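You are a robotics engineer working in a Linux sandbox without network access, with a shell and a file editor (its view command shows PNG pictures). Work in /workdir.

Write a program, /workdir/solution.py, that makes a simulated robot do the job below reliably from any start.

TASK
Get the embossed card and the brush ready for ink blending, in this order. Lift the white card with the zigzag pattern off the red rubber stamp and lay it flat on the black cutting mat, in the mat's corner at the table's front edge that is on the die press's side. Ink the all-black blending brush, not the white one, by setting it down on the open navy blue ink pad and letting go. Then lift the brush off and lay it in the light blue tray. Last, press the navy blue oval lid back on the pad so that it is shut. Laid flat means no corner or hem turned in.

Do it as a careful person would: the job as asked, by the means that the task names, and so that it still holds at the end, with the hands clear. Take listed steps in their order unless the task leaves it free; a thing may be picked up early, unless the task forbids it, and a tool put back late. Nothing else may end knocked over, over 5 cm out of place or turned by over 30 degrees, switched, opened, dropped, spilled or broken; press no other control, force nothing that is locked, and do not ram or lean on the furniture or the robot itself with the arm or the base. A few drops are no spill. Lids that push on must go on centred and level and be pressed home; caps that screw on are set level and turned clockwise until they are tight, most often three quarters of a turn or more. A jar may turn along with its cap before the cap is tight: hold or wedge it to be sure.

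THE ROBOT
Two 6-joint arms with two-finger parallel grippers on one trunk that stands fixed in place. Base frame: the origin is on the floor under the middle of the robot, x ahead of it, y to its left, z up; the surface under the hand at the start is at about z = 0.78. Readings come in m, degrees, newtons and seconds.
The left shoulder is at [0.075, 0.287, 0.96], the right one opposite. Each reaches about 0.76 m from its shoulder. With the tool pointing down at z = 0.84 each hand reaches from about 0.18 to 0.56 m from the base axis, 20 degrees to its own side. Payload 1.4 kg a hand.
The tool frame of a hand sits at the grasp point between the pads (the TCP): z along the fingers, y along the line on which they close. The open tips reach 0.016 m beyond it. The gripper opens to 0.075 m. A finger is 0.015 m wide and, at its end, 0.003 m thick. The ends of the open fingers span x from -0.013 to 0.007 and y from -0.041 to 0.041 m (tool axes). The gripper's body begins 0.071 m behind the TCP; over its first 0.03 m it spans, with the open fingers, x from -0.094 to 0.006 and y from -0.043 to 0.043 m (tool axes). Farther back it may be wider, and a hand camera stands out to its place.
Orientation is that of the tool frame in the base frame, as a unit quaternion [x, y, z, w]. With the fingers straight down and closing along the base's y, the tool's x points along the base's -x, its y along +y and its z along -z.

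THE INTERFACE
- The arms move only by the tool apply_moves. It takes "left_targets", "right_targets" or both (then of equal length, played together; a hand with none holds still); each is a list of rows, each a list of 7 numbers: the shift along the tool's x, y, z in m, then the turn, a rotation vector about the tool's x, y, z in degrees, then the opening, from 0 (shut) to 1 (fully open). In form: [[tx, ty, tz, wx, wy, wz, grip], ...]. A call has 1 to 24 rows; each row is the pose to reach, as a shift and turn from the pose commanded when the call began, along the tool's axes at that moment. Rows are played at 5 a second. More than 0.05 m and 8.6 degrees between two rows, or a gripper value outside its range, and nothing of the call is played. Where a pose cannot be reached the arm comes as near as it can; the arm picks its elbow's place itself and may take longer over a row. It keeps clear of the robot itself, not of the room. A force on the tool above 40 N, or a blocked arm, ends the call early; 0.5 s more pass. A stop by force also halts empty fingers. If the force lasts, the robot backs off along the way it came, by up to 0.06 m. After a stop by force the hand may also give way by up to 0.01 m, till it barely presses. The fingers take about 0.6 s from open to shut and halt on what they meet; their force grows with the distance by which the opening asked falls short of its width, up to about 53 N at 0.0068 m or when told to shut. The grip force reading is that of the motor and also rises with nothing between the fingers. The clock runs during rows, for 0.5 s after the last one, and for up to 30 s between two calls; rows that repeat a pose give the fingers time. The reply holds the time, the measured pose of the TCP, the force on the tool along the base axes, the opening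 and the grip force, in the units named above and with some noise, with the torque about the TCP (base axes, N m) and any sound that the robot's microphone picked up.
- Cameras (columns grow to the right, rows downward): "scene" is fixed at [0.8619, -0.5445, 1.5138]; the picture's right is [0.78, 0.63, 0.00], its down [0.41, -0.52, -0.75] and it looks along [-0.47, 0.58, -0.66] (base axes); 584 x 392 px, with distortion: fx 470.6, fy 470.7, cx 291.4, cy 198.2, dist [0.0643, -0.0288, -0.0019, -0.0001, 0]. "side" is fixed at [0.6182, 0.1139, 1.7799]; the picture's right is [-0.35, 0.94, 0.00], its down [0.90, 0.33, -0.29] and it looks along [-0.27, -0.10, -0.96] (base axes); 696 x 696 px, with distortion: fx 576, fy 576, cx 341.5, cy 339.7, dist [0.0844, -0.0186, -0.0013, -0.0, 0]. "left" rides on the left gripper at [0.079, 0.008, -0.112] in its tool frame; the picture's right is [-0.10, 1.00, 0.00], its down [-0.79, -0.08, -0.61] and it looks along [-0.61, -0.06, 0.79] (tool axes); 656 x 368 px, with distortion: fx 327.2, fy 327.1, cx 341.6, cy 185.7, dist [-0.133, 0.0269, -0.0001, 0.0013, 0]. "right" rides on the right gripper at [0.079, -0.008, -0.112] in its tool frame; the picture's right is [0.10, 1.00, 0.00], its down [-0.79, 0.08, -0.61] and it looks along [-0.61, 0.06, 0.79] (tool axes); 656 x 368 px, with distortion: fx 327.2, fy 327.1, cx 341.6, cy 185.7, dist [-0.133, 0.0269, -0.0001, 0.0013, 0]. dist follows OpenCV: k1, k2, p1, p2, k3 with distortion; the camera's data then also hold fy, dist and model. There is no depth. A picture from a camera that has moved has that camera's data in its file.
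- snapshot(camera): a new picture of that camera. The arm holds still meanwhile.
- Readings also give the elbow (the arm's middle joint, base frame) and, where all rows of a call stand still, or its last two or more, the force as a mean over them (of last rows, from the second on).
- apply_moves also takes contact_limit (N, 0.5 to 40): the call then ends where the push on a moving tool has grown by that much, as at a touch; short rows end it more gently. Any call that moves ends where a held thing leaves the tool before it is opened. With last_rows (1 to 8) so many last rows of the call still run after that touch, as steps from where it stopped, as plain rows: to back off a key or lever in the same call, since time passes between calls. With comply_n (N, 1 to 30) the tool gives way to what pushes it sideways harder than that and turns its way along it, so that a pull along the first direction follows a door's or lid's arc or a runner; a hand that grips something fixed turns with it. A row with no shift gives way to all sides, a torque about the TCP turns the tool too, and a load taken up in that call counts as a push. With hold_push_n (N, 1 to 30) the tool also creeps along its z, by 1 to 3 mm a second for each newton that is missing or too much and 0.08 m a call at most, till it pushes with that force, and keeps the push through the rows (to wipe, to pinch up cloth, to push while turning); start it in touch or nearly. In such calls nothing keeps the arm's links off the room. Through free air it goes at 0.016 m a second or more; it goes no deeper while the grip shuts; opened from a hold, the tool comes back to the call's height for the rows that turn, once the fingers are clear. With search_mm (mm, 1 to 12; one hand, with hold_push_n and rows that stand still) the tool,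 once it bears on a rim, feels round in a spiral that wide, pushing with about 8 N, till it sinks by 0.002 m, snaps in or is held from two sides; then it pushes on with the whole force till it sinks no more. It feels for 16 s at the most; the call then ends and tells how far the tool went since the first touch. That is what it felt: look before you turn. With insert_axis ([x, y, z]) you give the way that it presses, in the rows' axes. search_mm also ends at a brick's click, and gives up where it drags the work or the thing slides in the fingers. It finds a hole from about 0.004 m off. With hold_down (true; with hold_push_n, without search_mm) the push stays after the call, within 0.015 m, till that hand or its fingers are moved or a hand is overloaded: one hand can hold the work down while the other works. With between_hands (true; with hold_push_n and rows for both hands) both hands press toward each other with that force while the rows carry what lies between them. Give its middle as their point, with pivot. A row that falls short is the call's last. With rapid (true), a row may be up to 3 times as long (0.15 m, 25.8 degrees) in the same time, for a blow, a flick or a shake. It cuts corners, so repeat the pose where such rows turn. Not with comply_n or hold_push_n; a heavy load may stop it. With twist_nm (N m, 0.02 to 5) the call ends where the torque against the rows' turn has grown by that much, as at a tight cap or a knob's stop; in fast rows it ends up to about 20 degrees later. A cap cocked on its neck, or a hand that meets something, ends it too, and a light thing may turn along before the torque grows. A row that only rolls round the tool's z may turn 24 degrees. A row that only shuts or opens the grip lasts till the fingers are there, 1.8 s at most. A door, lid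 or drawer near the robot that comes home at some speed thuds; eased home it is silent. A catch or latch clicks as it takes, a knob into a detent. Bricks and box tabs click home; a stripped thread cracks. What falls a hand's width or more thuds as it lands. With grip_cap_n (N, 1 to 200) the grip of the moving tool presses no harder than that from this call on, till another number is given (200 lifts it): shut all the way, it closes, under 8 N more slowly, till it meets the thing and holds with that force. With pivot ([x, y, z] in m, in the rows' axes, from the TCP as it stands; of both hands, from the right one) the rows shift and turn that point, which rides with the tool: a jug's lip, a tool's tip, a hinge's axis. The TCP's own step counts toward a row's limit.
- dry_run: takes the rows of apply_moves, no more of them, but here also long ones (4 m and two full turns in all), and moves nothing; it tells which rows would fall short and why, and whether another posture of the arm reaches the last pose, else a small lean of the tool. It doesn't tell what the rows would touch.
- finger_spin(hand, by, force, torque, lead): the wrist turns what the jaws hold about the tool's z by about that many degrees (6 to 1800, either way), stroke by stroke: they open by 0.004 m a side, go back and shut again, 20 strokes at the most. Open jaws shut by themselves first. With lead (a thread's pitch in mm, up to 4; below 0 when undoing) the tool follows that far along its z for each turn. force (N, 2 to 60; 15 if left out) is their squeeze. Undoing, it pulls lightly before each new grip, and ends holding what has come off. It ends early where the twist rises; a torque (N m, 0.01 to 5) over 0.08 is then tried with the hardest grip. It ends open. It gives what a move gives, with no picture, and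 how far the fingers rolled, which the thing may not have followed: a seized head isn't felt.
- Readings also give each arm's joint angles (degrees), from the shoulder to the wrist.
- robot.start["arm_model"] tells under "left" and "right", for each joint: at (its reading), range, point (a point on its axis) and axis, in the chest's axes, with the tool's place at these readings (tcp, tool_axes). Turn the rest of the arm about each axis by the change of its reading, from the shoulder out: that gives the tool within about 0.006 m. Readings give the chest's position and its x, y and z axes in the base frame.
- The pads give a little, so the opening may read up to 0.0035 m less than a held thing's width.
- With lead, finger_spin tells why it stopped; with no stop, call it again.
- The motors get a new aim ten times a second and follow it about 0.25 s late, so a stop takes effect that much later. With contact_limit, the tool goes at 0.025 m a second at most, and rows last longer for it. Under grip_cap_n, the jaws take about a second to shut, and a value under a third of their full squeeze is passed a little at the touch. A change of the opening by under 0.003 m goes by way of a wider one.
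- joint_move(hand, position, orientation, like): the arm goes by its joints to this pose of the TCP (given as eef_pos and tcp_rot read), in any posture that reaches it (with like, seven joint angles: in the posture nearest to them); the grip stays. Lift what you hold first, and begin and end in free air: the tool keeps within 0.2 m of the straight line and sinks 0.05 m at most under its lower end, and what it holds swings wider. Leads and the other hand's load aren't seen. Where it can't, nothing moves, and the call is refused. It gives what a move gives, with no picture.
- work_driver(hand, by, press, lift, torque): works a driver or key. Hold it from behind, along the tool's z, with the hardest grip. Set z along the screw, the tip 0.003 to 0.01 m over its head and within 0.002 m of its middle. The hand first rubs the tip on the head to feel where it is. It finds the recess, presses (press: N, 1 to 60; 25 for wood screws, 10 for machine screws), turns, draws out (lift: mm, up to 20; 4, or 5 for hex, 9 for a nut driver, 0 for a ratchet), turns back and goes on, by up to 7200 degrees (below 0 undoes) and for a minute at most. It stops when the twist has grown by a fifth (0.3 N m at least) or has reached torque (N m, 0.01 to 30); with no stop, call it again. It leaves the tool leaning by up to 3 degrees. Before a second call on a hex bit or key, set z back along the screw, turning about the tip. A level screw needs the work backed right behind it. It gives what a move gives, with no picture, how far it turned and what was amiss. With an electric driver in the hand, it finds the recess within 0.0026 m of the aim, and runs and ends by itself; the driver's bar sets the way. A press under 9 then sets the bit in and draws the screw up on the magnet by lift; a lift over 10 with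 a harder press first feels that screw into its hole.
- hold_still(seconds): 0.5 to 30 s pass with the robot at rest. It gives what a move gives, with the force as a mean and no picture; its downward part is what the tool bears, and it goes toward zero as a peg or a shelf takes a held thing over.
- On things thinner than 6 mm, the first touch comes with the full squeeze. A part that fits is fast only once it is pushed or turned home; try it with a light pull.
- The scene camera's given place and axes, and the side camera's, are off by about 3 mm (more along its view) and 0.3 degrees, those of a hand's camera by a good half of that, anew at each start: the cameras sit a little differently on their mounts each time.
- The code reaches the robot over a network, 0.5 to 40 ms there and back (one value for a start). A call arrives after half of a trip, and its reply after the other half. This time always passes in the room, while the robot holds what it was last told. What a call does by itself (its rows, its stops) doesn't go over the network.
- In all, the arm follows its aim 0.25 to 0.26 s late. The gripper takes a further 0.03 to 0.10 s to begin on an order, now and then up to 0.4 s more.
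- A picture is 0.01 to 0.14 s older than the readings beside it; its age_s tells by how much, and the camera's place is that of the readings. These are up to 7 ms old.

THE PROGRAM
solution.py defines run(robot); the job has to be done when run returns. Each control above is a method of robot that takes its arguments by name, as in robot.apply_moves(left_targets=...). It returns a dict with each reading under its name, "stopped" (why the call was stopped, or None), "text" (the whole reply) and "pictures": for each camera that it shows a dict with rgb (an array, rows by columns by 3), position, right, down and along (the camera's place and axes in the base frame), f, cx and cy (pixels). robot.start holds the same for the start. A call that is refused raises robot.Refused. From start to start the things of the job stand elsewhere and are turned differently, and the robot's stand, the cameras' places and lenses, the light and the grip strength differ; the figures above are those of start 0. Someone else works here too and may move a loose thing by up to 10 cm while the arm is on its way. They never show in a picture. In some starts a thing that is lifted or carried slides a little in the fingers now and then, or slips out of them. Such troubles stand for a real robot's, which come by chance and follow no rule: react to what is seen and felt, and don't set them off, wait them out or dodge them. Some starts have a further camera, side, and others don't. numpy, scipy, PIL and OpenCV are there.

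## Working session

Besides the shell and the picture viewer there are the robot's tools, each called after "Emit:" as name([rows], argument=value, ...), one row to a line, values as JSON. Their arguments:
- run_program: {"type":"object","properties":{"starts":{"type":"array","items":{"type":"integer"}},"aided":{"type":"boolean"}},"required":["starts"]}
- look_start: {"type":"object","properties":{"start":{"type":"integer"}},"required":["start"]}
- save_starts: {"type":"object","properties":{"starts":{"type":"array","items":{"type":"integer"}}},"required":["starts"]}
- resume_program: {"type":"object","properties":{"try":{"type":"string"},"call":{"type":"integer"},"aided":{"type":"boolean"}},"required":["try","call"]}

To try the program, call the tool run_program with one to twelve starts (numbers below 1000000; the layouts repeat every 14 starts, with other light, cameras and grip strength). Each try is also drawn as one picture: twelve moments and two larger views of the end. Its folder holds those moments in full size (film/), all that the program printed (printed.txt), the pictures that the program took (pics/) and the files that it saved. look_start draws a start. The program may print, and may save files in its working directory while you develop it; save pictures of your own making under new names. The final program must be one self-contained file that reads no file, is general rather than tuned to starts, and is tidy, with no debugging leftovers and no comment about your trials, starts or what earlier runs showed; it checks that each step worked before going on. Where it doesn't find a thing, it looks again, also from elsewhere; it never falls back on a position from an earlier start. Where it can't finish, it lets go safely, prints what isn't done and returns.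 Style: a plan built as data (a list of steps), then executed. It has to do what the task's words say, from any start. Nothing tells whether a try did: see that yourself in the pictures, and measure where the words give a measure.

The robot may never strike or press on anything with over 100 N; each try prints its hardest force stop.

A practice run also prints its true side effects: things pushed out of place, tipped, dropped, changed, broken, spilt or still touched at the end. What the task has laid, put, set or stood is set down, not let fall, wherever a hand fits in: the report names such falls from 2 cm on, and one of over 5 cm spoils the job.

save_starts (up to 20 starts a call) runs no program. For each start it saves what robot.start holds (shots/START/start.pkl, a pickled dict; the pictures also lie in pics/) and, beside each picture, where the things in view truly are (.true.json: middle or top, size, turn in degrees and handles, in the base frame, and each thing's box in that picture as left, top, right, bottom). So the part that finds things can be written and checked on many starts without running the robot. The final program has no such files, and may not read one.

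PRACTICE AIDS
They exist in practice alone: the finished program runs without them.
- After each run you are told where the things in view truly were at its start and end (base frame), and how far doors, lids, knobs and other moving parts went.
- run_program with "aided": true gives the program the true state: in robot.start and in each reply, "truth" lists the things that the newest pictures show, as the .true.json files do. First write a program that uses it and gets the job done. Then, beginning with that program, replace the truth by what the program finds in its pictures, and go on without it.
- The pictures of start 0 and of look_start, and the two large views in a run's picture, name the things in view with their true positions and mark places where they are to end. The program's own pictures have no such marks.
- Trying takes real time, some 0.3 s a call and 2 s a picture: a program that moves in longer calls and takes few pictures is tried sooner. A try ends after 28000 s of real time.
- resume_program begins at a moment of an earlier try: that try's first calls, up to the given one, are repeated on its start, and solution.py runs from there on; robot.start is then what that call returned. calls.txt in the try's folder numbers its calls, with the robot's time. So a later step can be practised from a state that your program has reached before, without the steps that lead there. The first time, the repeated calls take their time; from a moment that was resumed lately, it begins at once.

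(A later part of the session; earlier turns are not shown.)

```bash
cd /workdir/dev; R=$(ls -d ../runs/* | tail -1); grep -v ' look ' $R/out.txt | cut -c1-200 ; ls $R/pics/*.png | xargs -n1 basename | tr '\n' ' '
```

```text
[12]   settle 0 [ 2.4 -0.3  2.3] [-0.3 -0.4 -0.3] [-0.15  0.7  -0.3  -0.15 -0.2  -0.22] [-2.9, 0.3, 2.5]
[13]   settle 1 [-1.3  0.2 -0.1] [0.2 0.1 0. ] [-0.32  0.87 -0.86 -0.15 -0.71 -0.33] [-7.0, 1.0, 2.6]
[14]   settle 2 [-0.2 -2.7  2.2] [-0.2 -0.2 -0.3] [-0.32 -0.7   0.3   0.15  0.2  -0.43] [-0.1, 0.5, -0.9]
[15]   settle 3 [1.1 0.4 2.5] [-0.1 -0.1 -0.1] [ 0.15 -0.86  0.3  -0.15 -0.2   0.22] [1.3, 0.2, -1.4]
[16]   settle 4 [ 0.6 -1.3  0.8] [ 0.  -0.3 -0. ] [-0.15 -1.01 -0.3   0.26 -0.41 -0.22] [-3.2, -0.6, -2.1]
[17]   settle 5 [-0.2  0.8 -0.2] [-0.   0.1 -0. ] [ 0.15  0.7  -0.43 -0.15  0.2  -0.22] [-5.8, 2.1, 1.1]
[18]   settle 6 [-0.3 -1.3  0.9] [ 0.   0.1 -0.1] [-0.15  0.7   0.3  -0.15 -0.2  -0.22] [1.3, -1.1, 1.1]
[19]   settle 0 [ 1.5  0.3 -0.9] [-0.  -0.1  0.2] [ 0.15  0.7  -0.3  -0.15 -0.2  -0.22] [-6.3, 0.3, 2.9]
[20]   settle 1 [-0.9 -0.2 -0.6] [0.1 0.3 0.1] [ 0.15  1.08 -0.79 -0.15  0.2   0.22] [-5.4, 1.8, 1.5]
[21]   settle 2 [-1.4  0.3 -1.7] [ 0.1  0.4 -0.1] [ 0.15 -0.7   0.3   0.15  0.28  0.32] [4.9, -1.6, -0.9]
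[22] touch tip [0.7115 0.0847 0.7887] 0.0 [4.9, -1.6, -0.9] [[0.657, 0.069, 0.789], [0.723, -0.017, 0.788], [0.834, 0.068, 0.789], [0.768, 0.154, 0.789]]
[23]   settle 0 [-1.  -0.3 -1.4] [-0.   0.2 -0.2] [-0.15 -0.7   0.3  -0.15 -0.2  -0.22] [7.4, -2.0, -3.6]
[24] drag tip [0.6986 0.0903 0.7895] 0.0 [7.4, -2.0, -3.6] [[0.644, 0.072, 0.789], [0.711, -0.013, 0.789], [0.821, 0.073, 0.789], [0.754, 0.158, 0.789]]
[25]   settle 0 [-0.9  0.1 -1.1] [-0.   0.2 -0.3] [-0.15 -0.7   0.3  -0.15 -0.2  -0.22] [5.6, -2.6, -1.4]
[26] drag tip [0.686  0.095  0.7892] 0.0 [5.6, -2.6, -1.4] [[0.631, 0.076, 0.789], [0.698, -0.009, 0.789], [0.808, 0.077, 0.789], [0.741, 0.162, 0.789]]
[27]   settle 0 [-1.5  0.1 -0.7] [-0.2  0.3 -0.1] [-0.15 -0.7   0.3  -0.15 -0.2  -0.22] [3.5, -1.1, -0.7]
[28] drag tip [0.6741 0.0999 0.7887] 0.0 [3.5, -1.1, -0.7] [[0.619, 0.081, 0.789], [0.685, -0.004, 0.789], [0.796, 0.082, 0.789], [0.73, 0.167, 0.789]]
[29]   settle 0 [-0.8  0.  -1. ] [-0.1  0.3 -0. ] [-0.15 -0.7   0.3  -0.15 -0.2  -0.22] [4.3, -2.4, -1.7]
[30] drag tip [0.6608 0.105  0.789 ] 0.0 [4.3, -2.4, -1.7] [[0.606, 0.085, 0.789], [0.674, 0.002, 0.789], [0.783, 0.09, 0.789], [0.715, 0.174, 0.789]]
[32] up tip [0.6596 0.104  0.8264] 0.0 [6.2, -1.9, -4.3] [[0.606, 0.085, 0.789], [0.675, 0.002, 0.789], [0.783, 0.09, 0.789], [0.715, 0.174, 0.789]]
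[33] edge [0.6277 0.1027 0.782 ]
[35]   settle 0 [ 2.5 -0.1  2.7] [-0.1 -0.5 -0.1] [ 0.15  0.7  -0.3  -0.15  0.    0.  ] [-3.0, -0.1, 3.2]
[36]   settle 1 [-1.5 -0.8 -2. ] [ 0.1  0.2 -0.1] [-0.15  0.7  -0.74 -0.29 -0.2   0.  ] [-5.1, 0.4, 1.5]
[37]   settle 2 [-0.2  0.9  0.3] [ 0.1  0.2 -0. ] [ 0.15  0.8   0.3  -0.29 -0.2   0.  ] [1.4, -0.2, 0.8]
[38]   settle 3 [1.3 0.2 1.9] [ 0.  -0.4  0.2] [-0.15 -0.7   0.3   0.27 -0.3  -0.22] [-0.2, 0.2, -0.6]
[39]   settle 4 [-0.2 -1.3  0.4] [ 0.  -0.1 -0.2] [-0.15 -0.77  0.3  -0.15  0.2  -0.22] [0.1, -0.6, -1.7]
[40]   settle 5 [0.6 0.8 0.7] [-0.1 -0.   0. ] [ 0.15 -0.77  0.3   0.15  0.2  -0.22] [2.8, -0.5, -0.3]
[41]   settle 6 [-0.2 -1.3 -1. ] [-0.1  0.1 -0.1] [-0.15 -0.77 -0.3   0.15 -0.2  -0.22] [3.4, -1.6, -4.6]
[42] low tip [0.6203 0.1133 0.795 ] 0.03 [3.4, -1.6, -4.6] [[0.606, 0.085, 0.789], [0.675, 0.002, 0.789], [0.783, 0.09, 0.789], [0.715, 0.174, 0.789]]
[43]   settle 0 [ 2.  -0.5  1. ] [-0.1 -0.3  0. ] [ 0.15  0.7  -0.3  -0.15  0.2   0.22] [-4.0, 0.8, 2.7]
[44]   settle 1 [-0.5  0.4  1.1] [-0.   0.   0.1] [ 0.15  0.91 -0.73 -0.28  0.2   0.22] [-4.9, 2.0, 3.5]
[45]   settle 2 [-0.4 -0.2  0. ] [ 0.  -0.   0.1] [ 0.15 -0.7   0.3   0.15  0.2   0.22] [3.8, -0.9, -3.3]
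[46] down tip [0.6217 0.1107 0.782 ] 0.03 [3.8, -0.9, -3.3] [[0.606, 0.085, 0.789], [0.675, 0.002, 0.789], [0.783, 0.09, 0.789], [0.715, 0.174, 0.789]]
[47]   settle 0 [-0.9 -1.1 -1.4] [0.3 0.2 0.2] [ 0.15  0.7  -0.3   0.15  0.2   0.22] [-2.9, 1.7, 2.2]
[48]   settle 1 [-0.   1.   1.3] [-0.2 -0.1 -0.2] [0.4  0.7  0.3  0.15 0.66 0.22] [0.6, 1.5, 1.3]
[49] in -0.003 tip [0.6258 0.1041 0.7807] 0.0298 [0.6, 1.5, 1.3] [[0.606, 0.085, 0.789], [0.675, 0.002, 0.789], [0.783, 0.09, 0.789], [0.715, 0.174, 0.789]]
[50]   settle 0 [ 1.2  2.  -0.4] [0.  0.1 0.2] [ 0.4   0.7  -0.3   0.15 -0.2   0.22] [-6.7, 2.2, 5.3]
[51]   settle 1 [-0.5 -0.5  0.2] [ 0.   0.1 -0. ] [-0.15  0.79 -0.49  0.32 -0.2   0.22] [-3.2, 0.7, 2.7]
[52] in 0.003 tip [0.6301 0.1009 0.7818] 0.03 [-3.2, 0.7, 2.7] [[0.606, 0.085, 0.789], [0.675, 0.002, 0.789], [0.783, 0.09, 0.789], [0.715, 0.174, 0.789]]
[53]   settle 0 [-0.5 -0.8 -0.5] [0.1 0.2 0.1] [ 0.15  0.79 -0.49  0.32  0.2   0.22] [-3.8, 1.5, 0.6]
[54]   settle 1 [-0.6 -1.  -0.4] [-0.  -0.2 -0.1] [ 0.31 -0.7  -0.49  0.53  0.47  0.28] [3.9, 0.3, -5.1]
[55] in 0.008 tip [0.6333 0.0976 0.7824] 0.03 [3.9, 0.3, -5.1] [[0.606, 0.085, 0.789], [0.675, 0.002, 0.789], [0.783, 0.09, 0.789], [0.715, 0.174, 0.789]]
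[56]   settle 0 [-0.1 -1.2  1.4] [-0.2 -0.2 -0.4] [ 0.31  0.7  -0.49  0.53  0.47  0.28] [-4.9, 2.1, 4.5]
[57]   settle 1 [-0.3  0.4  0.7] [-0.2 -0.  -0.2] [ 0.31  0.7  -0.49 -0.15 -0.2  -0.22] [-3.1, 1.7, 1.7]
[58] in 0.013 tip [0.6362 0.0923 0.7813] 0.03 [-3.1, 1.7, 1.7] [[0.609, 0.083, 0.789], [0.677, 0.0, 0.789], [0.785, 0.089, 0.789], [0.717, 0.172, 0.789]]
[59]   settle 0 [-0.2  1.4 -1.5] [0.1 0.4 0.1] [ 0.31  0.7  -0.49  0.15 -0.2   0.22] [-3.6, 2.1, 3.2]
[60]   settle 1 [-0.5 -0.8  0.7] [-0.2 -0.2  0. ] [-0.15  0.7  -0.49  0.65 -0.2  -0.22] [-3.9, 1.1, 1.8]
[61] in 0.018 tip [0.6395 0.0896 0.7813] 0.03 [-3.9, 1.1, 1.8] [[0.612, 0.079, 0.789], [0.683, -0.003, 0.789], [0.789, 0.088, 0.789], [0.718, 0.17, 0.789]]
[65] shut tip [0.6395 0.0896 0.7812] 0.0011 [-3.8, 0.7, 1.4] [[0.616, 0.074, 0.799], [0.688, -0.005, 0.786], [0.792, 0.089, 0.789], [0.719, 0.168, 0.799]]
[67] up1 tip [0.6355 0.0921 0.8067] 0.0011 [4.4, -2.1, -4.8] [[0.612, 0.075, 0.824], [0.68, 0.001, 0.785], [0.784, 0.094, 0.789], [0.715, 0.169, 0.824]]
[69] up2 tip [0.6365 0.0927 0.8458] 0.0011 [3.6, -1.8, -4.1] [[0.612, 0.075, 0.863], [0.678, 0.004, 0.816], [0.779, 0.101, 0.81], [0.714, 0.171, 0.861]]
000_left.png 000_right.png 000_scene.png 000_side.png 004_left.png 006_left.png 009_left.png 011_left.png 027_left.png 029_left.png 031_left.png 034_left.png 036_left.png 038_left.png 050_left.png 055_left.png 058_left.png 061_left.png 065_left.png 068_left.png 072_left.png 073_side.png 074_scene.png 076_left.png 078_left.png 080_left.png 081_side.png 083_scene.png 
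```

```bash
cd /workdir; ls; ls src dev runs; cat src/a_head.py src/b_view.py
```

```text
dev
pics
runs
shots
solution.py
src
start0
dev:
base.py
common.py
e1.py
e2.py
e3.py
grid.py
hd.png
kin.py
off.py
reg.py
sc0.png
sc1.png
sd.png
sheet.py
t.png
t1.py
t2.py
t3.py
t4.py
t5.py
vis.py

runs:
002_start0
003_start1
003_start3
003_start4
004_start1
005_start1
006_start1
007_start1

src:
a_head.py
b_view.py
d_arm.py
z_dbg.py
"""Lay the card in the mat's corner, ink the black brush, put it in the tray, shut the ink pad.

The fixed cameras give the rough layout. Each arm measures its own reading error against the
cutting mat's grid, and every grasp and placement is aimed and checked with the hand's camera.
Lengths are in metres and angles in radians, in the base frame, unless a name says otherwise.
"""
import cv2
import numpy as np
from scipy import ndimage
from scipy.optimize import least_squares
from scipy.spatial.transform import Rotation

DEG = np.pi / 180

TABLE_Z = 0.78
MAT_Z = TABLE_Z + 0.002
MAT_SIZE = (0.470, 0.622)
GRID_PITCH = 0.0127

FULL_OPENING = 0.075
TIP = 0.016                             # how far the fingertips reach beyond the TCP
DOWN = np.diag([-1.0, 1.0, -1.0])       # fingers down, closing along the base's y


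class StepFailed(Exception):
    """This attempt at a step did not work; the step may be tried again."""


# ---------------------------------------------------------------------------- geometry

def rot(vector):
    return cv2.Rodrigues(np.asarray(vector, float))[0]


def rot_z(angle):
    return rot([0, 0, angle])


def rotvec(matrix):
    return Rotation.from_matrix(matrix).as_rotvec()


def pose(turn=np.eye(3), place=(0, 0, 0)):
    T = np.eye(4)
    T[:3, :3], T[:3, 3] = turn, place
    return T


def shift(x=0.0, y=0.0, z=0.0):
    return pose(place=(x, y, z))


def flat(x, y, z, yaw):
    return pose(rot_z(yaw), (x, y, z))


def nudge(change):
    return pose(rot(change[3:]), change[:3])


def inverse(T):
    return pose(T[:3, :3].T, -T[:3, :3].T @ T[:3, 3])


def apply(T, points):
    return np.asarray(points, float) @ T[:3, :3].T + T[:3, 3]


def difference(A, B):
    """Shift and turn, along the base's axes, that take pose B to pose A."""
    return np.r_[A[:3, 3] - B[:3, 3], rotvec(A[:3, :3] @ B[:3, :3].T)]


def between(A, B, part):
    step = difference(B, A) * part
    return pose(rot(step[3:]) @ A[:3, :3], A[:3, 3] + step[:3])


def yaw_of(T):
    return np.arctan2(T[1, 0], T[0, 0])


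def wrap(value, period=2 * np.pi):
    return (value + period / 2) % period - period / 2


def apart(A, B):
    return np.linalg.norm(A[:2, 3] - B[:2, 3])


def box(xs, ys, zs):
    return np.array([[x, y, z] for x in xs for y in ys for z in zs], float)


# ---------------------------------------------------------------------------- pictures

class View:
    """A picture with its camera's pose, and a mask of the pixels that the robot leaves free."""

    def __init__(self, picture):
        self.rgb = np.ascontiguousarray(picture["rgb"])
        self.focal = picture["f"]
        self.matrix = np.array([[picture["f"], 0, picture["cx"]],
                                [0, picture.get("fy", picture["f"]), picture["cy"]], [0, 0, 1.0]])
        self.dist = np.array(picture.get("dist", np.zeros(5)), float)
        axes = np.array([picture["right"], picture["down"], picture["along"]]).T
        self.pose = pose(Rotation.from_matrix(axes).as_matrix(), picture["position"])
        self.free = np.ones(self.rgb.shape[:2], bool)

    def project(self, points):
        local = apply(inverse(self.pose), points)
        depth = np.maximum(local[..., 2], 1e-3)
        x, y = local[..., 0] / depth, local[..., 1] / depth
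        r = np.minimum(x * x + y * y, 2.5)
        k1, k2, p1, p2, k3 = self.dist
        gain = 1 + r * (k1 + r * (k2 + r * k3))
        bent = np.stack([x * gain + 2 * p1 * x * y + p2 * (r + 2 * x * x),
                         y * gain + 2 * p2 * x * y + p1 * (r + 2 * y * y)], -1)
        return np.clip(bent * np.diag(self.matrix)[:2] + self.matrix[:2, 2], -5000, 5000)

    def rays(self, pixels):
        pixels = np.asarray(pixels, float).reshape(-1, 1, 2)
        ideal = cv2.undistortPointsIter(pixels, self.matrix, self.dist, None, None, (3, 30, 1e-8))
        return np.c_[ideal.reshape(-1, 2), np.ones(len(pixels))]

    def sample(self, pixels):
        """Colours at a 2-D array of pixels, and whether each of them shows the room."""
        pixels = np.asarray(pixels, np.float32)
        colour = cv2.remap(self.rgb.astype(np.float32), pixels, None, cv2.INTER_LINEAR,
                           borderMode=cv2.BORDER_REPLICATE)
        return colour, cv2.remap(self.free.astype(np.uint8), pixels, None, cv2.INTER_NEAREST) > 0

    def hide(self, solids=(), balls=(), margin=1):
        """Mark convex solids and (centre, radius) balls as standing in front of the room."""
        hidden = np.zeros(self.free.shape, np.uint8)
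        for corners in solids:
            cv2.fillConvexPoly(hidden, cv2.convexHull(self.project(corners).astype(np.int32)), 1)
        for centre, radius in balls:
            x, y, depth = apply(inverse(self.pose), centre)
            if depth > 0.03 and np.hypot(x, y) < 1.55 * depth:
                u, v = self.project(centre)
                cv2.circle(hidden, (int(u), int(v)), int(radius * self.focal / depth), 1, -1)
        self.free &= cv2.dilate(hidden, np.ones((2 * margin + 1,) * 2, np.uint8)) == 0


def on_level(camera, rays, z):
    """Where rays of a camera with this pose meet the level z."""
    way = rays @ camera[:3, :3].T
    return camera[:2, 3] + way[:, :2] * ((z - camera[2, 3]) / np.minimum(way[:, 2], -1e-3))[:, None]


def bright_lines(view):
    """Rays to points on thin bright lines, and to points one pixel farther along those lines."""
    grey = view.rgb.astype(np.float32).mean(2)
    smooth, gx, gy, xx, xy, yy = (ndimage.gaussian_filter(grey, 1.1, order=order) for order in
                                  ((0, 0), (0, 1), (1, 0), (0, 2), (1, 1), (2, 0)))
    spread = np.hypot((xx - yy) / 2, xy)
    across, along = (xx + yy) / 2 - spread, (xx + yy) / 2 + spread
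    angle = 0.5 * np.arctan2(2 * xy, xx - yy)
    offset = (gx * np.sin(angle) - gy * np.cos(angle)) / np.minimum(across, -1e-6)
    ground = cv2.morphologyEx(smooth, cv2.MORPH_OPEN, np.ones((9, 9), np.uint8))
    crest = (ndimage.binary_erosion(view.free, iterations=3) & (np.abs(offset) < 0.6)
             & (-across > np.maximum(1.2, 0.025 * ground)) & (np.abs(along) < -0.5 * across))
    rows, columns = np.nonzero(crest)
    if not len(rows):
        return np.zeros((0, 3)), np.zeros((0, 3))
    cos, sin, offset = np.cos(angle[crest]), np.sin(angle[crest]), offset[crest]
    pixels = np.c_[columns - offset * sin, rows + offset * cos]
    return view.rays(pixels), view.rays(pixels + np.c_[cos, sin])


def locate_on_grid(view, mat):
    """The camera's pose in the mat's frame, up to whole squares, and its covariance; or None."""
    guess = inverse(mat) @ view.pose
    rays, ahead = bright_lines(view)
    spots = on_level(guess, rays, 0)
    pixel = (((spots - guess[:2, 3]) ** 2).sum(1) + guess[2, 3] ** 2) / guess[2, 3] / view.focal
    keep = (pixel < 0.0028) & (np.abs(spots) < np.array(MAT_SIZE) / 2).all(1)
    if keep.sum() < 600:
        return None
    rays, spots, pixel = rays[keep], spots[keep], pixel[keep]
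    run = on_level(guess, ahead[keep], 0) - spots
    angle = np.arctan2(run[:, 1], run[:, 0])
    square = np.exp(4j * angle)
    prior = np.array([0.05, 0.05, 0.02, 0.1, 0.1, 0.1]) ** -2

    def grow(seed):
        reach = np.linalg.norm(spots - seed, axis=1)
        yaw = np.angle(square[reach < 0.03].sum()) / 4
        family = (np.abs(np.cos(angle - yaw)) > np.sqrt(0.5)).astype(int)
        first = shift(*seed) @ pose(rot_z(-yaw)) @ shift(*-seed) @ guess
        place = np.zeros(len(rays))
        for f in (0, 1):
            waves = np.array([[m * np.cos(a), m * np.sin(a)] for m in np.linspace(0.8, 1.25, 16)
                              for a in yaw + (90 * f + np.arange(-8, 9, 2)) * DEG])
            near = spots[(reach < 0.03) & (family == f)] - seed
            echo = np.exp(2j * np.pi / GRID_PITCH * near @ waves.T).sum(0)
            best = np.abs(echo).argmax()
            phase = np.angle(echo[best]) * GRID_PITCH / (2 * np.pi)
            place[family == f] = ((spots[family == f] - seed) @ waves[best]
                                  + seed[f] - wrap(seed[f] + phase, GRID_PITCH))

        def camera(x):
            return pose(rot(x[3:]) @ first[:3, :3], first[:3, 3] + x[:3])

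        def places(x):
            return on_level(camera(x), rays, 0)[np.arange(len(rays)), family]

        x = np.zeros(6)
        for radius in (0.03, 0.03, 0.04, 0.05, 0.06, 0.08, 0.1, 0.12, 0.15, 0.2, 0.3, 0.5, 0.5):
            miss = wrap(place, GRID_PITCH)
            weight = ((reach < radius) * (np.cos(4 * (angle - yaw)) > 0.4)
                      / (1 + (miss / 0.0008) ** 2) ** 2 / pixel ** 2)
            for _ in range(2):
                now = places(x)
                slope = np.stack([(places(x + e) - now) / 1e-5 for e in np.eye(6) * 1e-5], 1)
                normal = slope.T @ (slope * weight[:, None]) + np.diag(prior)
                x = x + np.linalg.solve(normal, slope.T @ (weight * (place - miss - now)) - prior * x)
            place = places(x)
        on_line = np.cos(2 * np.pi * place / GRID_PITCH)
        quality = min(on_line[family == f].sum() / ((family == f).sum() + 50) for f in (0, 1))
        sane = abs(x[2]) < 0.05 and np.abs(x[3:]).max() < 14 * DEG and abs(yaw) < 16 * DEG
        return quality * sane, camera(x), np.linalg.inv(normal)

    seeds = spots[::len(spots) // 60]
    votes = [abs((square * np.sqrt(pixel))[np.linalg.norm(spots - s, axis=1) < 0.03].sum())
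             for s in seeds]
    quality, camera, covariance = max(map(grow, seeds[np.argsort(votes)[-4:]]), key=lambda g: g[0])
    return (camera, covariance) if quality > 0.4 else None
```

```bash
cd /workdir; cat src/d_arm.py src/z_dbg.py
```

```text
# ---------------------------------------------------------------------------- arms

JOINTS = [0, 1, 3, 4, 5, 6]                             # the listed joints that really turn
LINK_MASSES = np.array([1.2, 0.9, 0.45, 0.4, 0.6])      # rough, for the sag under gravity
USUAL_SAG = np.array([0, 0.06, 0.06, 0.5, 0.3, 0.1]) * DEG
FRICTION_LAG = np.array([0.15, 0.7, 0.3, 0.15, 0.2, 0.22]) * DEG
LONGEST_LEAD = np.array([1.0, 3.5, 2.0, 1.5, 1.2, 1.2]) * DEG

# The unknowns of an arm's reading error, and how large each is expected to be.
OFFSET, SAG, DRIFT, MOUNT, GRID = (slice(0, 6), slice(6, 12), slice(12, 15), slice(15, 18),
                                   slice(18, 21))
ERROR_SIZE = np.r_[np.array([0.4, 0.6, 0.6, 4, 4, 4]) * DEG,
                   np.array([0.01, 0.05, 0.1, 0.2, 0.3, 0.2]) * DEG,
                   [0.003] * 3, [0.0015] * 3, 0.02, 0.02, 0.5 * DEG]


def hand_solids(opening):
    """The gripper as convex solids in the tool frame: body, finger carriages and fingers."""
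    half = opening / 2
    solids = [box((-0.094, 0.006), (-0.046, 0.046), (-0.062, -0.09))]
    for s in (-1, 1):
        solids.append(box((-0.08, 0.005), (-s * 0.04, s * (half + 0.022)), (-0.056, -0.07)))
        solids.append(np.vstack([box((-0.005, 0.005), (s * half, s * (half + 0.003)), (TIP,)),
                                 box((-0.075, 0.005), (s * half, s * (half + 0.023)),
                                     (-0.048, -0.07))]))
    return solids


class Arm:
    """One arm. Goals are true poses; the reading error is taken out on the way to the motors."""

    def __init__(self, body, side):
        self.body, self.side = body, side
        start = body.robot.start
        model = start["arm_model"][side]
        chest = pose(np.array(start["chest axes"]).T, start["chest position"])
        axes = np.array(model["axis"])[JOINTS] @ chest[:3, :3].T
        self.axes = axes / np.linalg.norm(axes, axis=1, keepdims=True)
        self.pivots = apply(chest, np.array(model["point"])[JOINTS])
        self.home = np.array(model["at"])[JOINTS] * DEG
        self.limits = np.array(model["range"])[JOINTS].T * DEG + [[5 * DEG], [-5 * DEG]]
        self.limits[0, 2] = 24 * DEG        # keeps the elbow bent
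        tool_axes = Rotation.from_matrix(np.array(model["tool_axes"]).T).as_matrix()
        self.home_tool = chest @ pose(tool_axes, model["tcp"])
        self.shoulder = self.pivots[0]
        self.outward = np.sign(self.shoulder[1])
        self.mount = None
        self.error = np.zeros(len(ERROR_SIZE))
        self.sightings = []
        self.command = self.read_pose()
        self.lead = np.zeros(6)
        self.opening = self.reading("width")

    # ---- kinematics

    def chain(self, q):
        """The tool's pose, the joints' axes and a point on each axis at joint angles q."""
        T, axes, pivots = np.eye(4), [], []
        for axis, pivot, angle in zip(self.axes, self.pivots, q - self.home):
            axes.append(T[:3, :3] @ axis)
            pivots.append(apply(T, pivot))
            turn = rot(axis * angle)
            T = T @ pose(turn, pivot - turn @ pivot)
        return T @ self.home_tool, np.array(axes), np.array(pivots)

    def bent(self, q, error):
        """The angles that the joints truly have when the motors read q."""
        tool, axes, pivots = self.chain(q)
        centres = np.vstack([(pivots[1:5] + pivots[2:6]) / 2, apply(tool, [-0.035, 0, -0.09])])
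        borne = np.triu(np.ones((6, 5)), -1) * LINK_MASSES
        moment = borne @ centres - borne.sum(1, keepdims=True) * pivots
        torque = 9.81 * (axes[:, 1] * moment[:, 0] - axes[:, 0] * moment[:, 1])
        return q + error[OFFSET] + (USUAL_SAG + error[SAG]) * torque

    def drift(self, error):
        """The shift that keeps the fingertips within millimetres of their first reading."""
        astray = self.chain(self.bent(self.home, error))[0][:3, 3] - self.home_tool[:3, 3]
        return shift(*(error[DRIFT] - astray))

    def solve(self, goal, q=None):
        """The motor angles that bring the tool truly to a pose, or None if it is out of reach."""
        goal = inverse(self.drift(self.error)) @ goal
        if q is None:
            heading = self.heading(goal[:3, 3])
            q = np.array([heading * self.axes[0, 2], 0.6, 1.5, 0.8, np.pi / 2, 0])
            tool, axes, _ = self.chain(q)
            q[5] = difference(goal, tool)[3:] @ axes[5]
        for _ in range(25):
            tool, axes, pivots = self.chain(self.bent(q, self.error))
            miss = difference(goal, tool) * [1, 1, 1, 0.2, 0.2, 0.2]
            if np.linalg.norm(miss) < 5e-5:
                return q
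            slope = np.vstack([np.cross(axes, tool[:3, 3] - pivots).T, 0.2 * axes.T])
            step = np.linalg.solve(slope.T @ slope + 1e-5 * np.eye(6), slope.T @ miss)
            q = np.clip(q + step * min(1, 0.5 / np.abs(step).max()), *self.limits)
        return None

    def heading(self, point):
        return np.arctan2(point[1] - self.shoulder[1], point[0] - self.shoulder[0])

    def distance(self, point):
        return np.hypot(point[1] - self.shoulder[1], point[0] - self.shoulder[0])

    # ---- readings

    def reading(self, name):
        return self.body.readings[f"{self.side}_{name}"]

    def read_pose(self):
        return pose(Rotation.from_quat(self.reading("tcp_rot")).as_matrix(), self.reading("eef_pos"))

    def joints(self):
        """The motor angles, sharpened with the finer reading of the tool's place."""
        q = np.array(self.reading("joint angles"))[JOINTS] * DEG
        tool, axes, pivots = self.chain(q)
        slope = np.cross(axes, tool[:3, 3] - pivots).T
        return q + np.linalg.pinv(slope, 0.02) @ (self.reading("eef_pos") - tool[:3, 3])

    def tool(self):
        """The best estimate of the tool's true pose."""
        return self.drift(self.error) @ self.chain(self.bent(self.joints(), self.error))[0]

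    def balls(self):
        """The arm as a chain of (centre, radius) balls."""
        tool, _, p = self.chain(self.bent(self.joints(), self.error))
        hand = apply(tool, [[-0.044, 0, -0.08], [-0.044, -0.03, -0.06], [-0.044, 0.03, -0.06],
                            [-0.03, -0.04, -0.04], [0, -0.04, 0], [-0.03, 0.04, -0.04], [0, 0.04, 0],
                            [-0.03, 0, -0.13], [0.085, 0, -0.12], [0, 0, 0]])
        links = [(p[0] - [0, 0, 0.05], p[1], 0.07), (p[1], p[2], 0.065), (p[2], p[3], 0.075),
                 (p[3], p[4], 0.06), (p[3], hand[0], 0.055), (hand[1], hand[2], 0.06),
                 (hand[3], hand[4], 0.025), (hand[5], hand[6], 0.025), (hand[7], hand[8], 0.025),
                 (hand[0], hand[9], 0.025)]
        return [(centre, radius) for a, b, radius in links for centre in np.linspace(a, b, 10)]

    # ---- seeing

    def look(self, mat=None):
        """A picture from the hand; where it shows the mat's grid, the error model learns from it."""
        view = View(self.body.robot.snapshot(camera=self.side)["pictures"][self.side])
        q = self.joints()
        if self.mount is None:
            self.mount = inverse(self.chain(q)[0]) @ view.pose
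        view.pose = self.tool() @ self.camera()
        view.hide([apply(self.tool(), s) for s in hand_solids(self.reading("width"))],
                  self.body.other(self).balls(), margin=5)
        sighting = None if mat is None else locate_on_grid(view, mat)
        if sighting:
            self.learn(q, mat, *sighting)
            view.pose = self.tool() @ self.camera()
        return view

    def camera(self):
        """The camera's pose in the tool frame."""
        return shift(*self.error[MOUNT]) @ self.mount

    def learn(self, q, mat, camera, covariance):
        """Refit the reading error to all sightings of the grid so far."""
        play = np.diag(np.r_[0.0008, 0.0008, 0.0005, [0.15 * DEG] * 3] ** 2)
        self.sightings.append((q, camera, np.linalg.inv(np.linalg.cholesky(covariance + play))))

        def misses(error):
            to_grid = flat(*error[GRID][:2], 0, error[GRID][2]) @ inverse(mat) @ self.drift(error)
            mount = shift(*error[MOUNT]) @ self.mount
            return np.array([difference(to_grid @ self.chain(self.bent(angles, error))[0] @ mount, seen)
                             for angles, seen, _ in self.sightings])

        def residuals(error, squares):
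            miss = misses(error)
            miss[:, :2] = 0 if squares is None else miss[:, :2] - squares
            scaled = np.concatenate([s[2] @ m for s, m in zip(self.sightings, miss)])
            return np.r_[scaled / (1 + (scaled / 3) ** 2) ** 0.25, error / ERROR_SIZE]

        error = self.error.copy()
        if len(self.sightings) <= 3:
            error = least_squares(residuals, error, x_scale=ERROR_SIZE, args=(None,), max_nfev=12).x
            phase = np.angle(np.exp(2j * np.pi * misses(error)[:, :2] / GRID_PITCH).sum(0))
            error[GRID][:2] -= phase * GRID_PITCH / (2 * np.pi)
        squares = np.round(misses(error)[:, :2] / GRID_PITCH) * GRID_PITCH
        self.error = least_squares(residuals, error, x_scale=ERROR_SIZE, args=(squares,), max_nfev=8).x

    # ---- moving

    def play(self, commands, **options):
        """Send poses, as the motors read them, with the present opening."""
        for first in range(0, len(commands), 24):
            part = commands[first:first + 24]
            steps = [inverse(self.command) @ T for T in part]
            grip = float(np.clip(self.opening / FULL_OPENING, 0, 1))
            rows = [[*S[:3, 3].tolist(), *(rotvec(S[:3, :3]) / DEG).tolist(), grip] for S in steps]
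            reply = self.body.note(self.body.robot.apply_moves(**{f"{self.side}_targets": rows},
                                                               **options))
            self.command = part[-1]
            if reply["stopped"]:
                self.command, self.lead = self.read_pose(), np.zeros(6)
                raise StepFailed(f"the {self.side} arm stopped: {reply['stopped']}")

    def aim(self, goal):
        q = self.solve(goal, self.joints())
        q = self.solve(goal) if q is None else q
        if q is None:
            raise StepFailed(f"the {self.side} arm cannot reach {np.round(goal[:3, 3], 3)}")
        return q

    def line_to(self, command, pace, least=1):
        step = difference(command, self.command)
        count = max(least, np.linalg.norm(step[:3]) / pace, np.linalg.norm(step[3:]) / (4 * pace))
        count = int(np.ceil(count))
        return [between(self.command, command, (i + 1) / count) for i in range(count)]

    def move(self, *goals, pace=0.02):
        """Go in straight lines, without minding the few millimetres that friction leaves."""
        for goal in goals:
            self.lead = np.zeros(6)
            self.play(self.line_to(self.chain(self.aim(goal))[0], pace))

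    def swing(self, goal, pace=0.03):
        """Go a long way joint by joint, changing height evenly."""
        start, end = self.joints(), self.aim(goal)
        path = [self.chain(q)[0] for q in np.linspace(start, end, 61)]
        for T, z in zip(path, np.linspace(path[0][2, 3], path[-1][2, 3], 61)):
            T[2, 3] = max(T[2, 3], z)
        commands, last = [], self.command
        for T, following in zip(path, path[1:]):
            step = difference(following, last)
            if np.linalg.norm(step[:3]) > pace or np.linalg.norm(step[3:]) > 4 * pace:
                commands.append(T)
                last = T
        self.lead = np.zeros(6)
        self.play(commands + [path[-1]] * 2)

    def settle(self, goal, within=0.0007, tries=7):
        """Creep onto a pose by leading each joint by what its friction holds back."""
        target = self.aim(goal)
        for attempt in range(tries):
            miss = target - self.joints()
            way = np.sign(miss) * (np.abs(miss) > 0.06 * DEG)
            lead = self.lead + (miss if attempt else 0)
            lead = np.where(way * lead < FRICTION_LAG, way * FRICTION_LAG, lead)
            self.lead = np.clip(np.where(way == 0, self.lead, lead), -LONGEST_LEAD, LONGEST_LEAD)
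            self.play(self.line_to(self.chain(target + self.lead)[0], 0.005, least=2))
            left = difference(goal, self.tool())
            TRACE('  settle', attempt, (left[:3] * 1000).round(1), (left[3:] / DEG).round(1), (self.lead / DEG).round(2), self.reading('contact_force'))
            if np.abs(left[:3]).max() < within and np.abs(left[3:]).max() < 10 * within:
                return True
        return False

    def grip(self, opening, **options):
        self.opening = opening
        self.play([self.command] * 3, **options)
        return self.reading("width")

    def park(self):
        """Draw the hand aside, out of the cameras' and the other arm's way."""
        turn = rot_z(self.outward * 55 * DEG)
        goal = pose(turn @ DOWN, np.r_[self.shoulder[:2], TABLE_Z + 0.19] + turn @ [0.2, 0, 0])
        if apart(goal, self.tool()) > 0.03:
            self.swing(goal)


class Body:
    """The robot: its newest readings, its two arms and its fixed cameras."""

    def __init__(self, robot):
        self.robot = robot
        self.readings = dict(robot.start)
        self.arms = [Arm(self, "left"), Arm(self, "right")]
        self.cameras = [name for name in ("side", "scene") if name in robot.start["pictures"]]

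    def note(self, reply):
        self.readings.update(reply)
        return reply

    def other(self, arm):
        return self.arms[arm is self.arms[0]]

    def overview(self):
        views = [View(self.robot.snapshot(camera=name)["pictures"][name]) for name in self.cameras]
        for view in views:
            view.hide(balls=[ball for arm in self.arms for ball in arm.balls()])
        return views




import pickle, builtins
np.set_printoptions(suppress=True, linewidth=200, precision=4)
_OUT = open('out.txt', 'w')
_N = [0]
def TRACE(*a):
    builtins.print(f'[{_N[0]}]', *a, file=_OUT, flush=True)
class _Spy:
    def __init__(s, r): s._r = r; s.start = r.start; s.Refused = r.Refused; s.truth = {}; s._t(r.start)
    def _t(s, r):
        for t in r.get('truth', []):
            if t['name'] == 'blending brush' and t['centre'][0] > 0.6 and t['centre'][1] < -0.2: continue
            s.truth.setdefault(t['name'], {}).update(t)
    def __getattr__(s, n):
        f = getattr(s._r, n)
        def g(**k):
            r = f(**k); _N[0] += 1; s._t(r)
            if n != 'snapshot':
                x = [l for l in r['text'].split('\n') if not l.startswith(('time_s', 'left_', 'right_', 'chest', 'left joints', 'right joints'))]
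                if x: TRACE('REPLY', r.get('time_s'), x)
            return r
        return g
def _save(v, tag, arm=None):
    d = dict(rgb=v.rgb, focal=v.focal, matrix=v.matrix, dist=v.dist, pose=v.pose, free=np.packbits(v.free), truth={k: dict(t) for k, t in SPY.truth.items()})
    if arm: d.update(tool=arm.tool(), width=arm.reading('width'), error=arm.error, mount=arm.mount)
    d['rgb'] = cv2.imencode('.png', v.rgb)[1]
    pickle.dump(d, open(f'v{_N[0]:03d}_{tag}.pkl', 'wb'))
_look = Arm.look
def _l(self, *a, **k):
    n = len(self.sightings); before = self.tool()
    v = _look(self, *a, **k); _save(v, self.side, self)
    d = difference(self.tool(), before)
    TRACE('look', self.side, self.tool()[:3, 3].round(4), *(('grid', (d[:3] * 1000).round(1), (d[3:] / DEG).round(2), 'off', (self.error[OFFSET] / DEG).round(1), 'mnt', (self.error[MOUNT] * 1000).round(1)) if len(self.sightings) > n else ()))
    return v
Arm.look = _l
_ov = Body.overview
def _o(self):
    vs = _ov(self)
    for v, n in zip(vs, self.cameras): _save(v, n)
    return vs
Body.overview = _o
_run = run
def run(robot):
    global SPY
    SPY = _Spy(robot)
    try:
        _run(SPY)
    except Exception:
        import traceback; TRACE(traceback.format_exc()); raise
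```

```bash
cd /workdir; cat dev/e3.py dev/off.py dev/common.py dev/sheet.py; ls shots shots/0 shots/0/pics
```

```text
def scoop_turn(heading, slope, roll):
    return rot_z(heading) @ rot([0, slope - np.pi / 2, 0]) @ DOWN @ rot_z(roll)
def run(robot):
    body = Body(robot); L, R = body.arms
    mat = flat(0.706, -0.102, MAT_Z, 0)
    R.park()
    for p, tilt, roll in [((0.48, 0.15, 0.90), 85, 0), ((0.5, 0.14, 0.89), 80, -60), ((0.56, 0.14, 0.89), 60, 0), ((0.62, 0.12, 0.88), 40, 90)]:
        L.swing(pose(scoop_turn(L.heading(p), tilt * DEG, roll * DEG), p)); L.look(mat)
    def show(tag):
        L.look(mat); TRACE(tag, 'tip', apply(L.tool(), tip).round(4), L.reading('width'), L.reading('contact_force'), SPY.truth['zigzag card']['own_corners'])
    L.grip(0)
    Rr = scoop_turn(-40 * DEG, 33 * DEG, np.pi / 2); low = -np.sign(Rr[2, 1]); tip = np.array([0, low * 0.003, TIP])
    at = lambda x, y, z: pose(Rr, np.array([x, y, z]) - Rr @ tip)
    L.swing(at(0.71, 0.085, 0.82)); L.settle(at(0.71, 0.085, 0.80)); L.settle(at(0.71, 0.085, 0.787), tries=3); show('touch')
    for k in (1, 2, 3, 4):
        L.settle(at(0.71 - 0.0125 * k, 0.085 + 0.005 * k, 0.788), tries=1); show('drag')
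    L.move(at(0.66, 0.105, 0.83)); show('up')
    c = np.array(SPY.truth['zigzag card']['own_corners']); e = c[3] - c[0]; e[2] = 0; e /= np.linalg.norm(e)
    w = 0.03; L.grip(w)
    heading = np.arctan2(e[1], e[0]) - np.pi / 2
    Rr = scoop_turn(heading, 24 * DEG, np.pi / 2)
    tip = np.array([0, low * (w / 2 + 0.003), TIP]); fw = rot_z(heading)[:, 0]
    edge = c[0] + 0.028 * e; edge[2] = MAT_Z; TRACE('edge', edge)
    at = lambda d, z: pose(Rr, edge + d * fw + [0, 0, z] - Rr @ tip)
    L.swing(at(-0.015, 0.04)); L.settle(at(-0.012, 0.012)); show('low')
    L.settle(at(-0.010, 0.0), tries=4); show('down')
    for d in (-0.003, 0.003, 0.008, 0.013, 0.018):
        L.settle(at(d, 0.0), tries=2); show(f'in {d}')
    body.overview()
    L.grip(0); show('shut')
    L.move(at(0.013, 0.03), pace=0.008); show('up1')
    L.move(at(0.013, 0.07), pace=0.008); show('up2'); body.overview()
import glob,pickle,json,sys,time
for f in sorted(glob.glob('/workdir/src/[a-y]_*.py')): exec(compile(open(f).read(),f,'exec'))
from common import truth,start
np.set_printoptions(suppress=True,linewidth=200,precision=3)
def TRACE(*a): pass
class Fake:
    def __init__(s,n): s.start=start(n)
def loadv(f):
    d=pickle.load(open(f,'rb')); v=View.__new__(View); v.__dict__.update(d); v.rgb=cv2.imdecode(d['rgb'],1)
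    v.free=np.unpackbits(d['free'])[:v.rgb[...,0].size].reshape(v.rgb.shape[:2])>0; return v
import json,glob,pickle,numpy as np,cv2
def truth(s):
    T={}
    for f in glob.glob(f'/workdir/shots/{s}/pics/*.true.json'):
        for t in json.load(open(f))['things']:
            T.setdefault(t['name'],{}).update(t)
    return T
def start(s):
    return pickle.load(open(f'/workdir/shots/{s}/start.pkl','rb'))
import sys,glob,cv2,numpy as np,os
run=sys.argv[1]; cols=int(sys.argv[2]); W=int(sys.argv[3]); pats=sys.argv[4:]
run=sorted(glob.glob(f'/workdir/runs/{run}*'))[-1]
fs=[f for p in pats for f in sorted(glob.glob(f'{run}/pics/{p}*.png'))]
H=W*368//656; ims=[]
for f in fs:
    im=cv2.imread(f); k=min(W/im.shape[1],H/im.shape[0]); im=cv2.resize(im,None,fx=k,fy=k,interpolation=cv2.INTER_AREA)[:H,:W]; c=np.zeros((H,W,3),np.uint8); c[:im.shape[0],:im.shape[1]]=im
    cv2.putText(c,os.path.basename(f)[:-4],(3,H-6),0,0.5,(0,255,255),1); ims.append(c)
while len(ims)%cols: ims.append(ims[0]*0)
cv2.imwrite('/workdir/dev/t.png',np.vstack([np.hstack(ims[i:i+cols]) for i in range(0,len(ims),cols)]))
shots:
0
1
10
11
12
13
14
15
16
17
18
19
2
3
4
5
6
7
8
9

shots/0:
pics
start.pkl

shots/0/pics:
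000_left.json
000_left.png
000_left.true.json
000_right.json
000_right.png
000_right.true.json
000_scene.json
000_scene.png
000_scene.true.json
000_side.json
000_side.png
000_side.true.json
```

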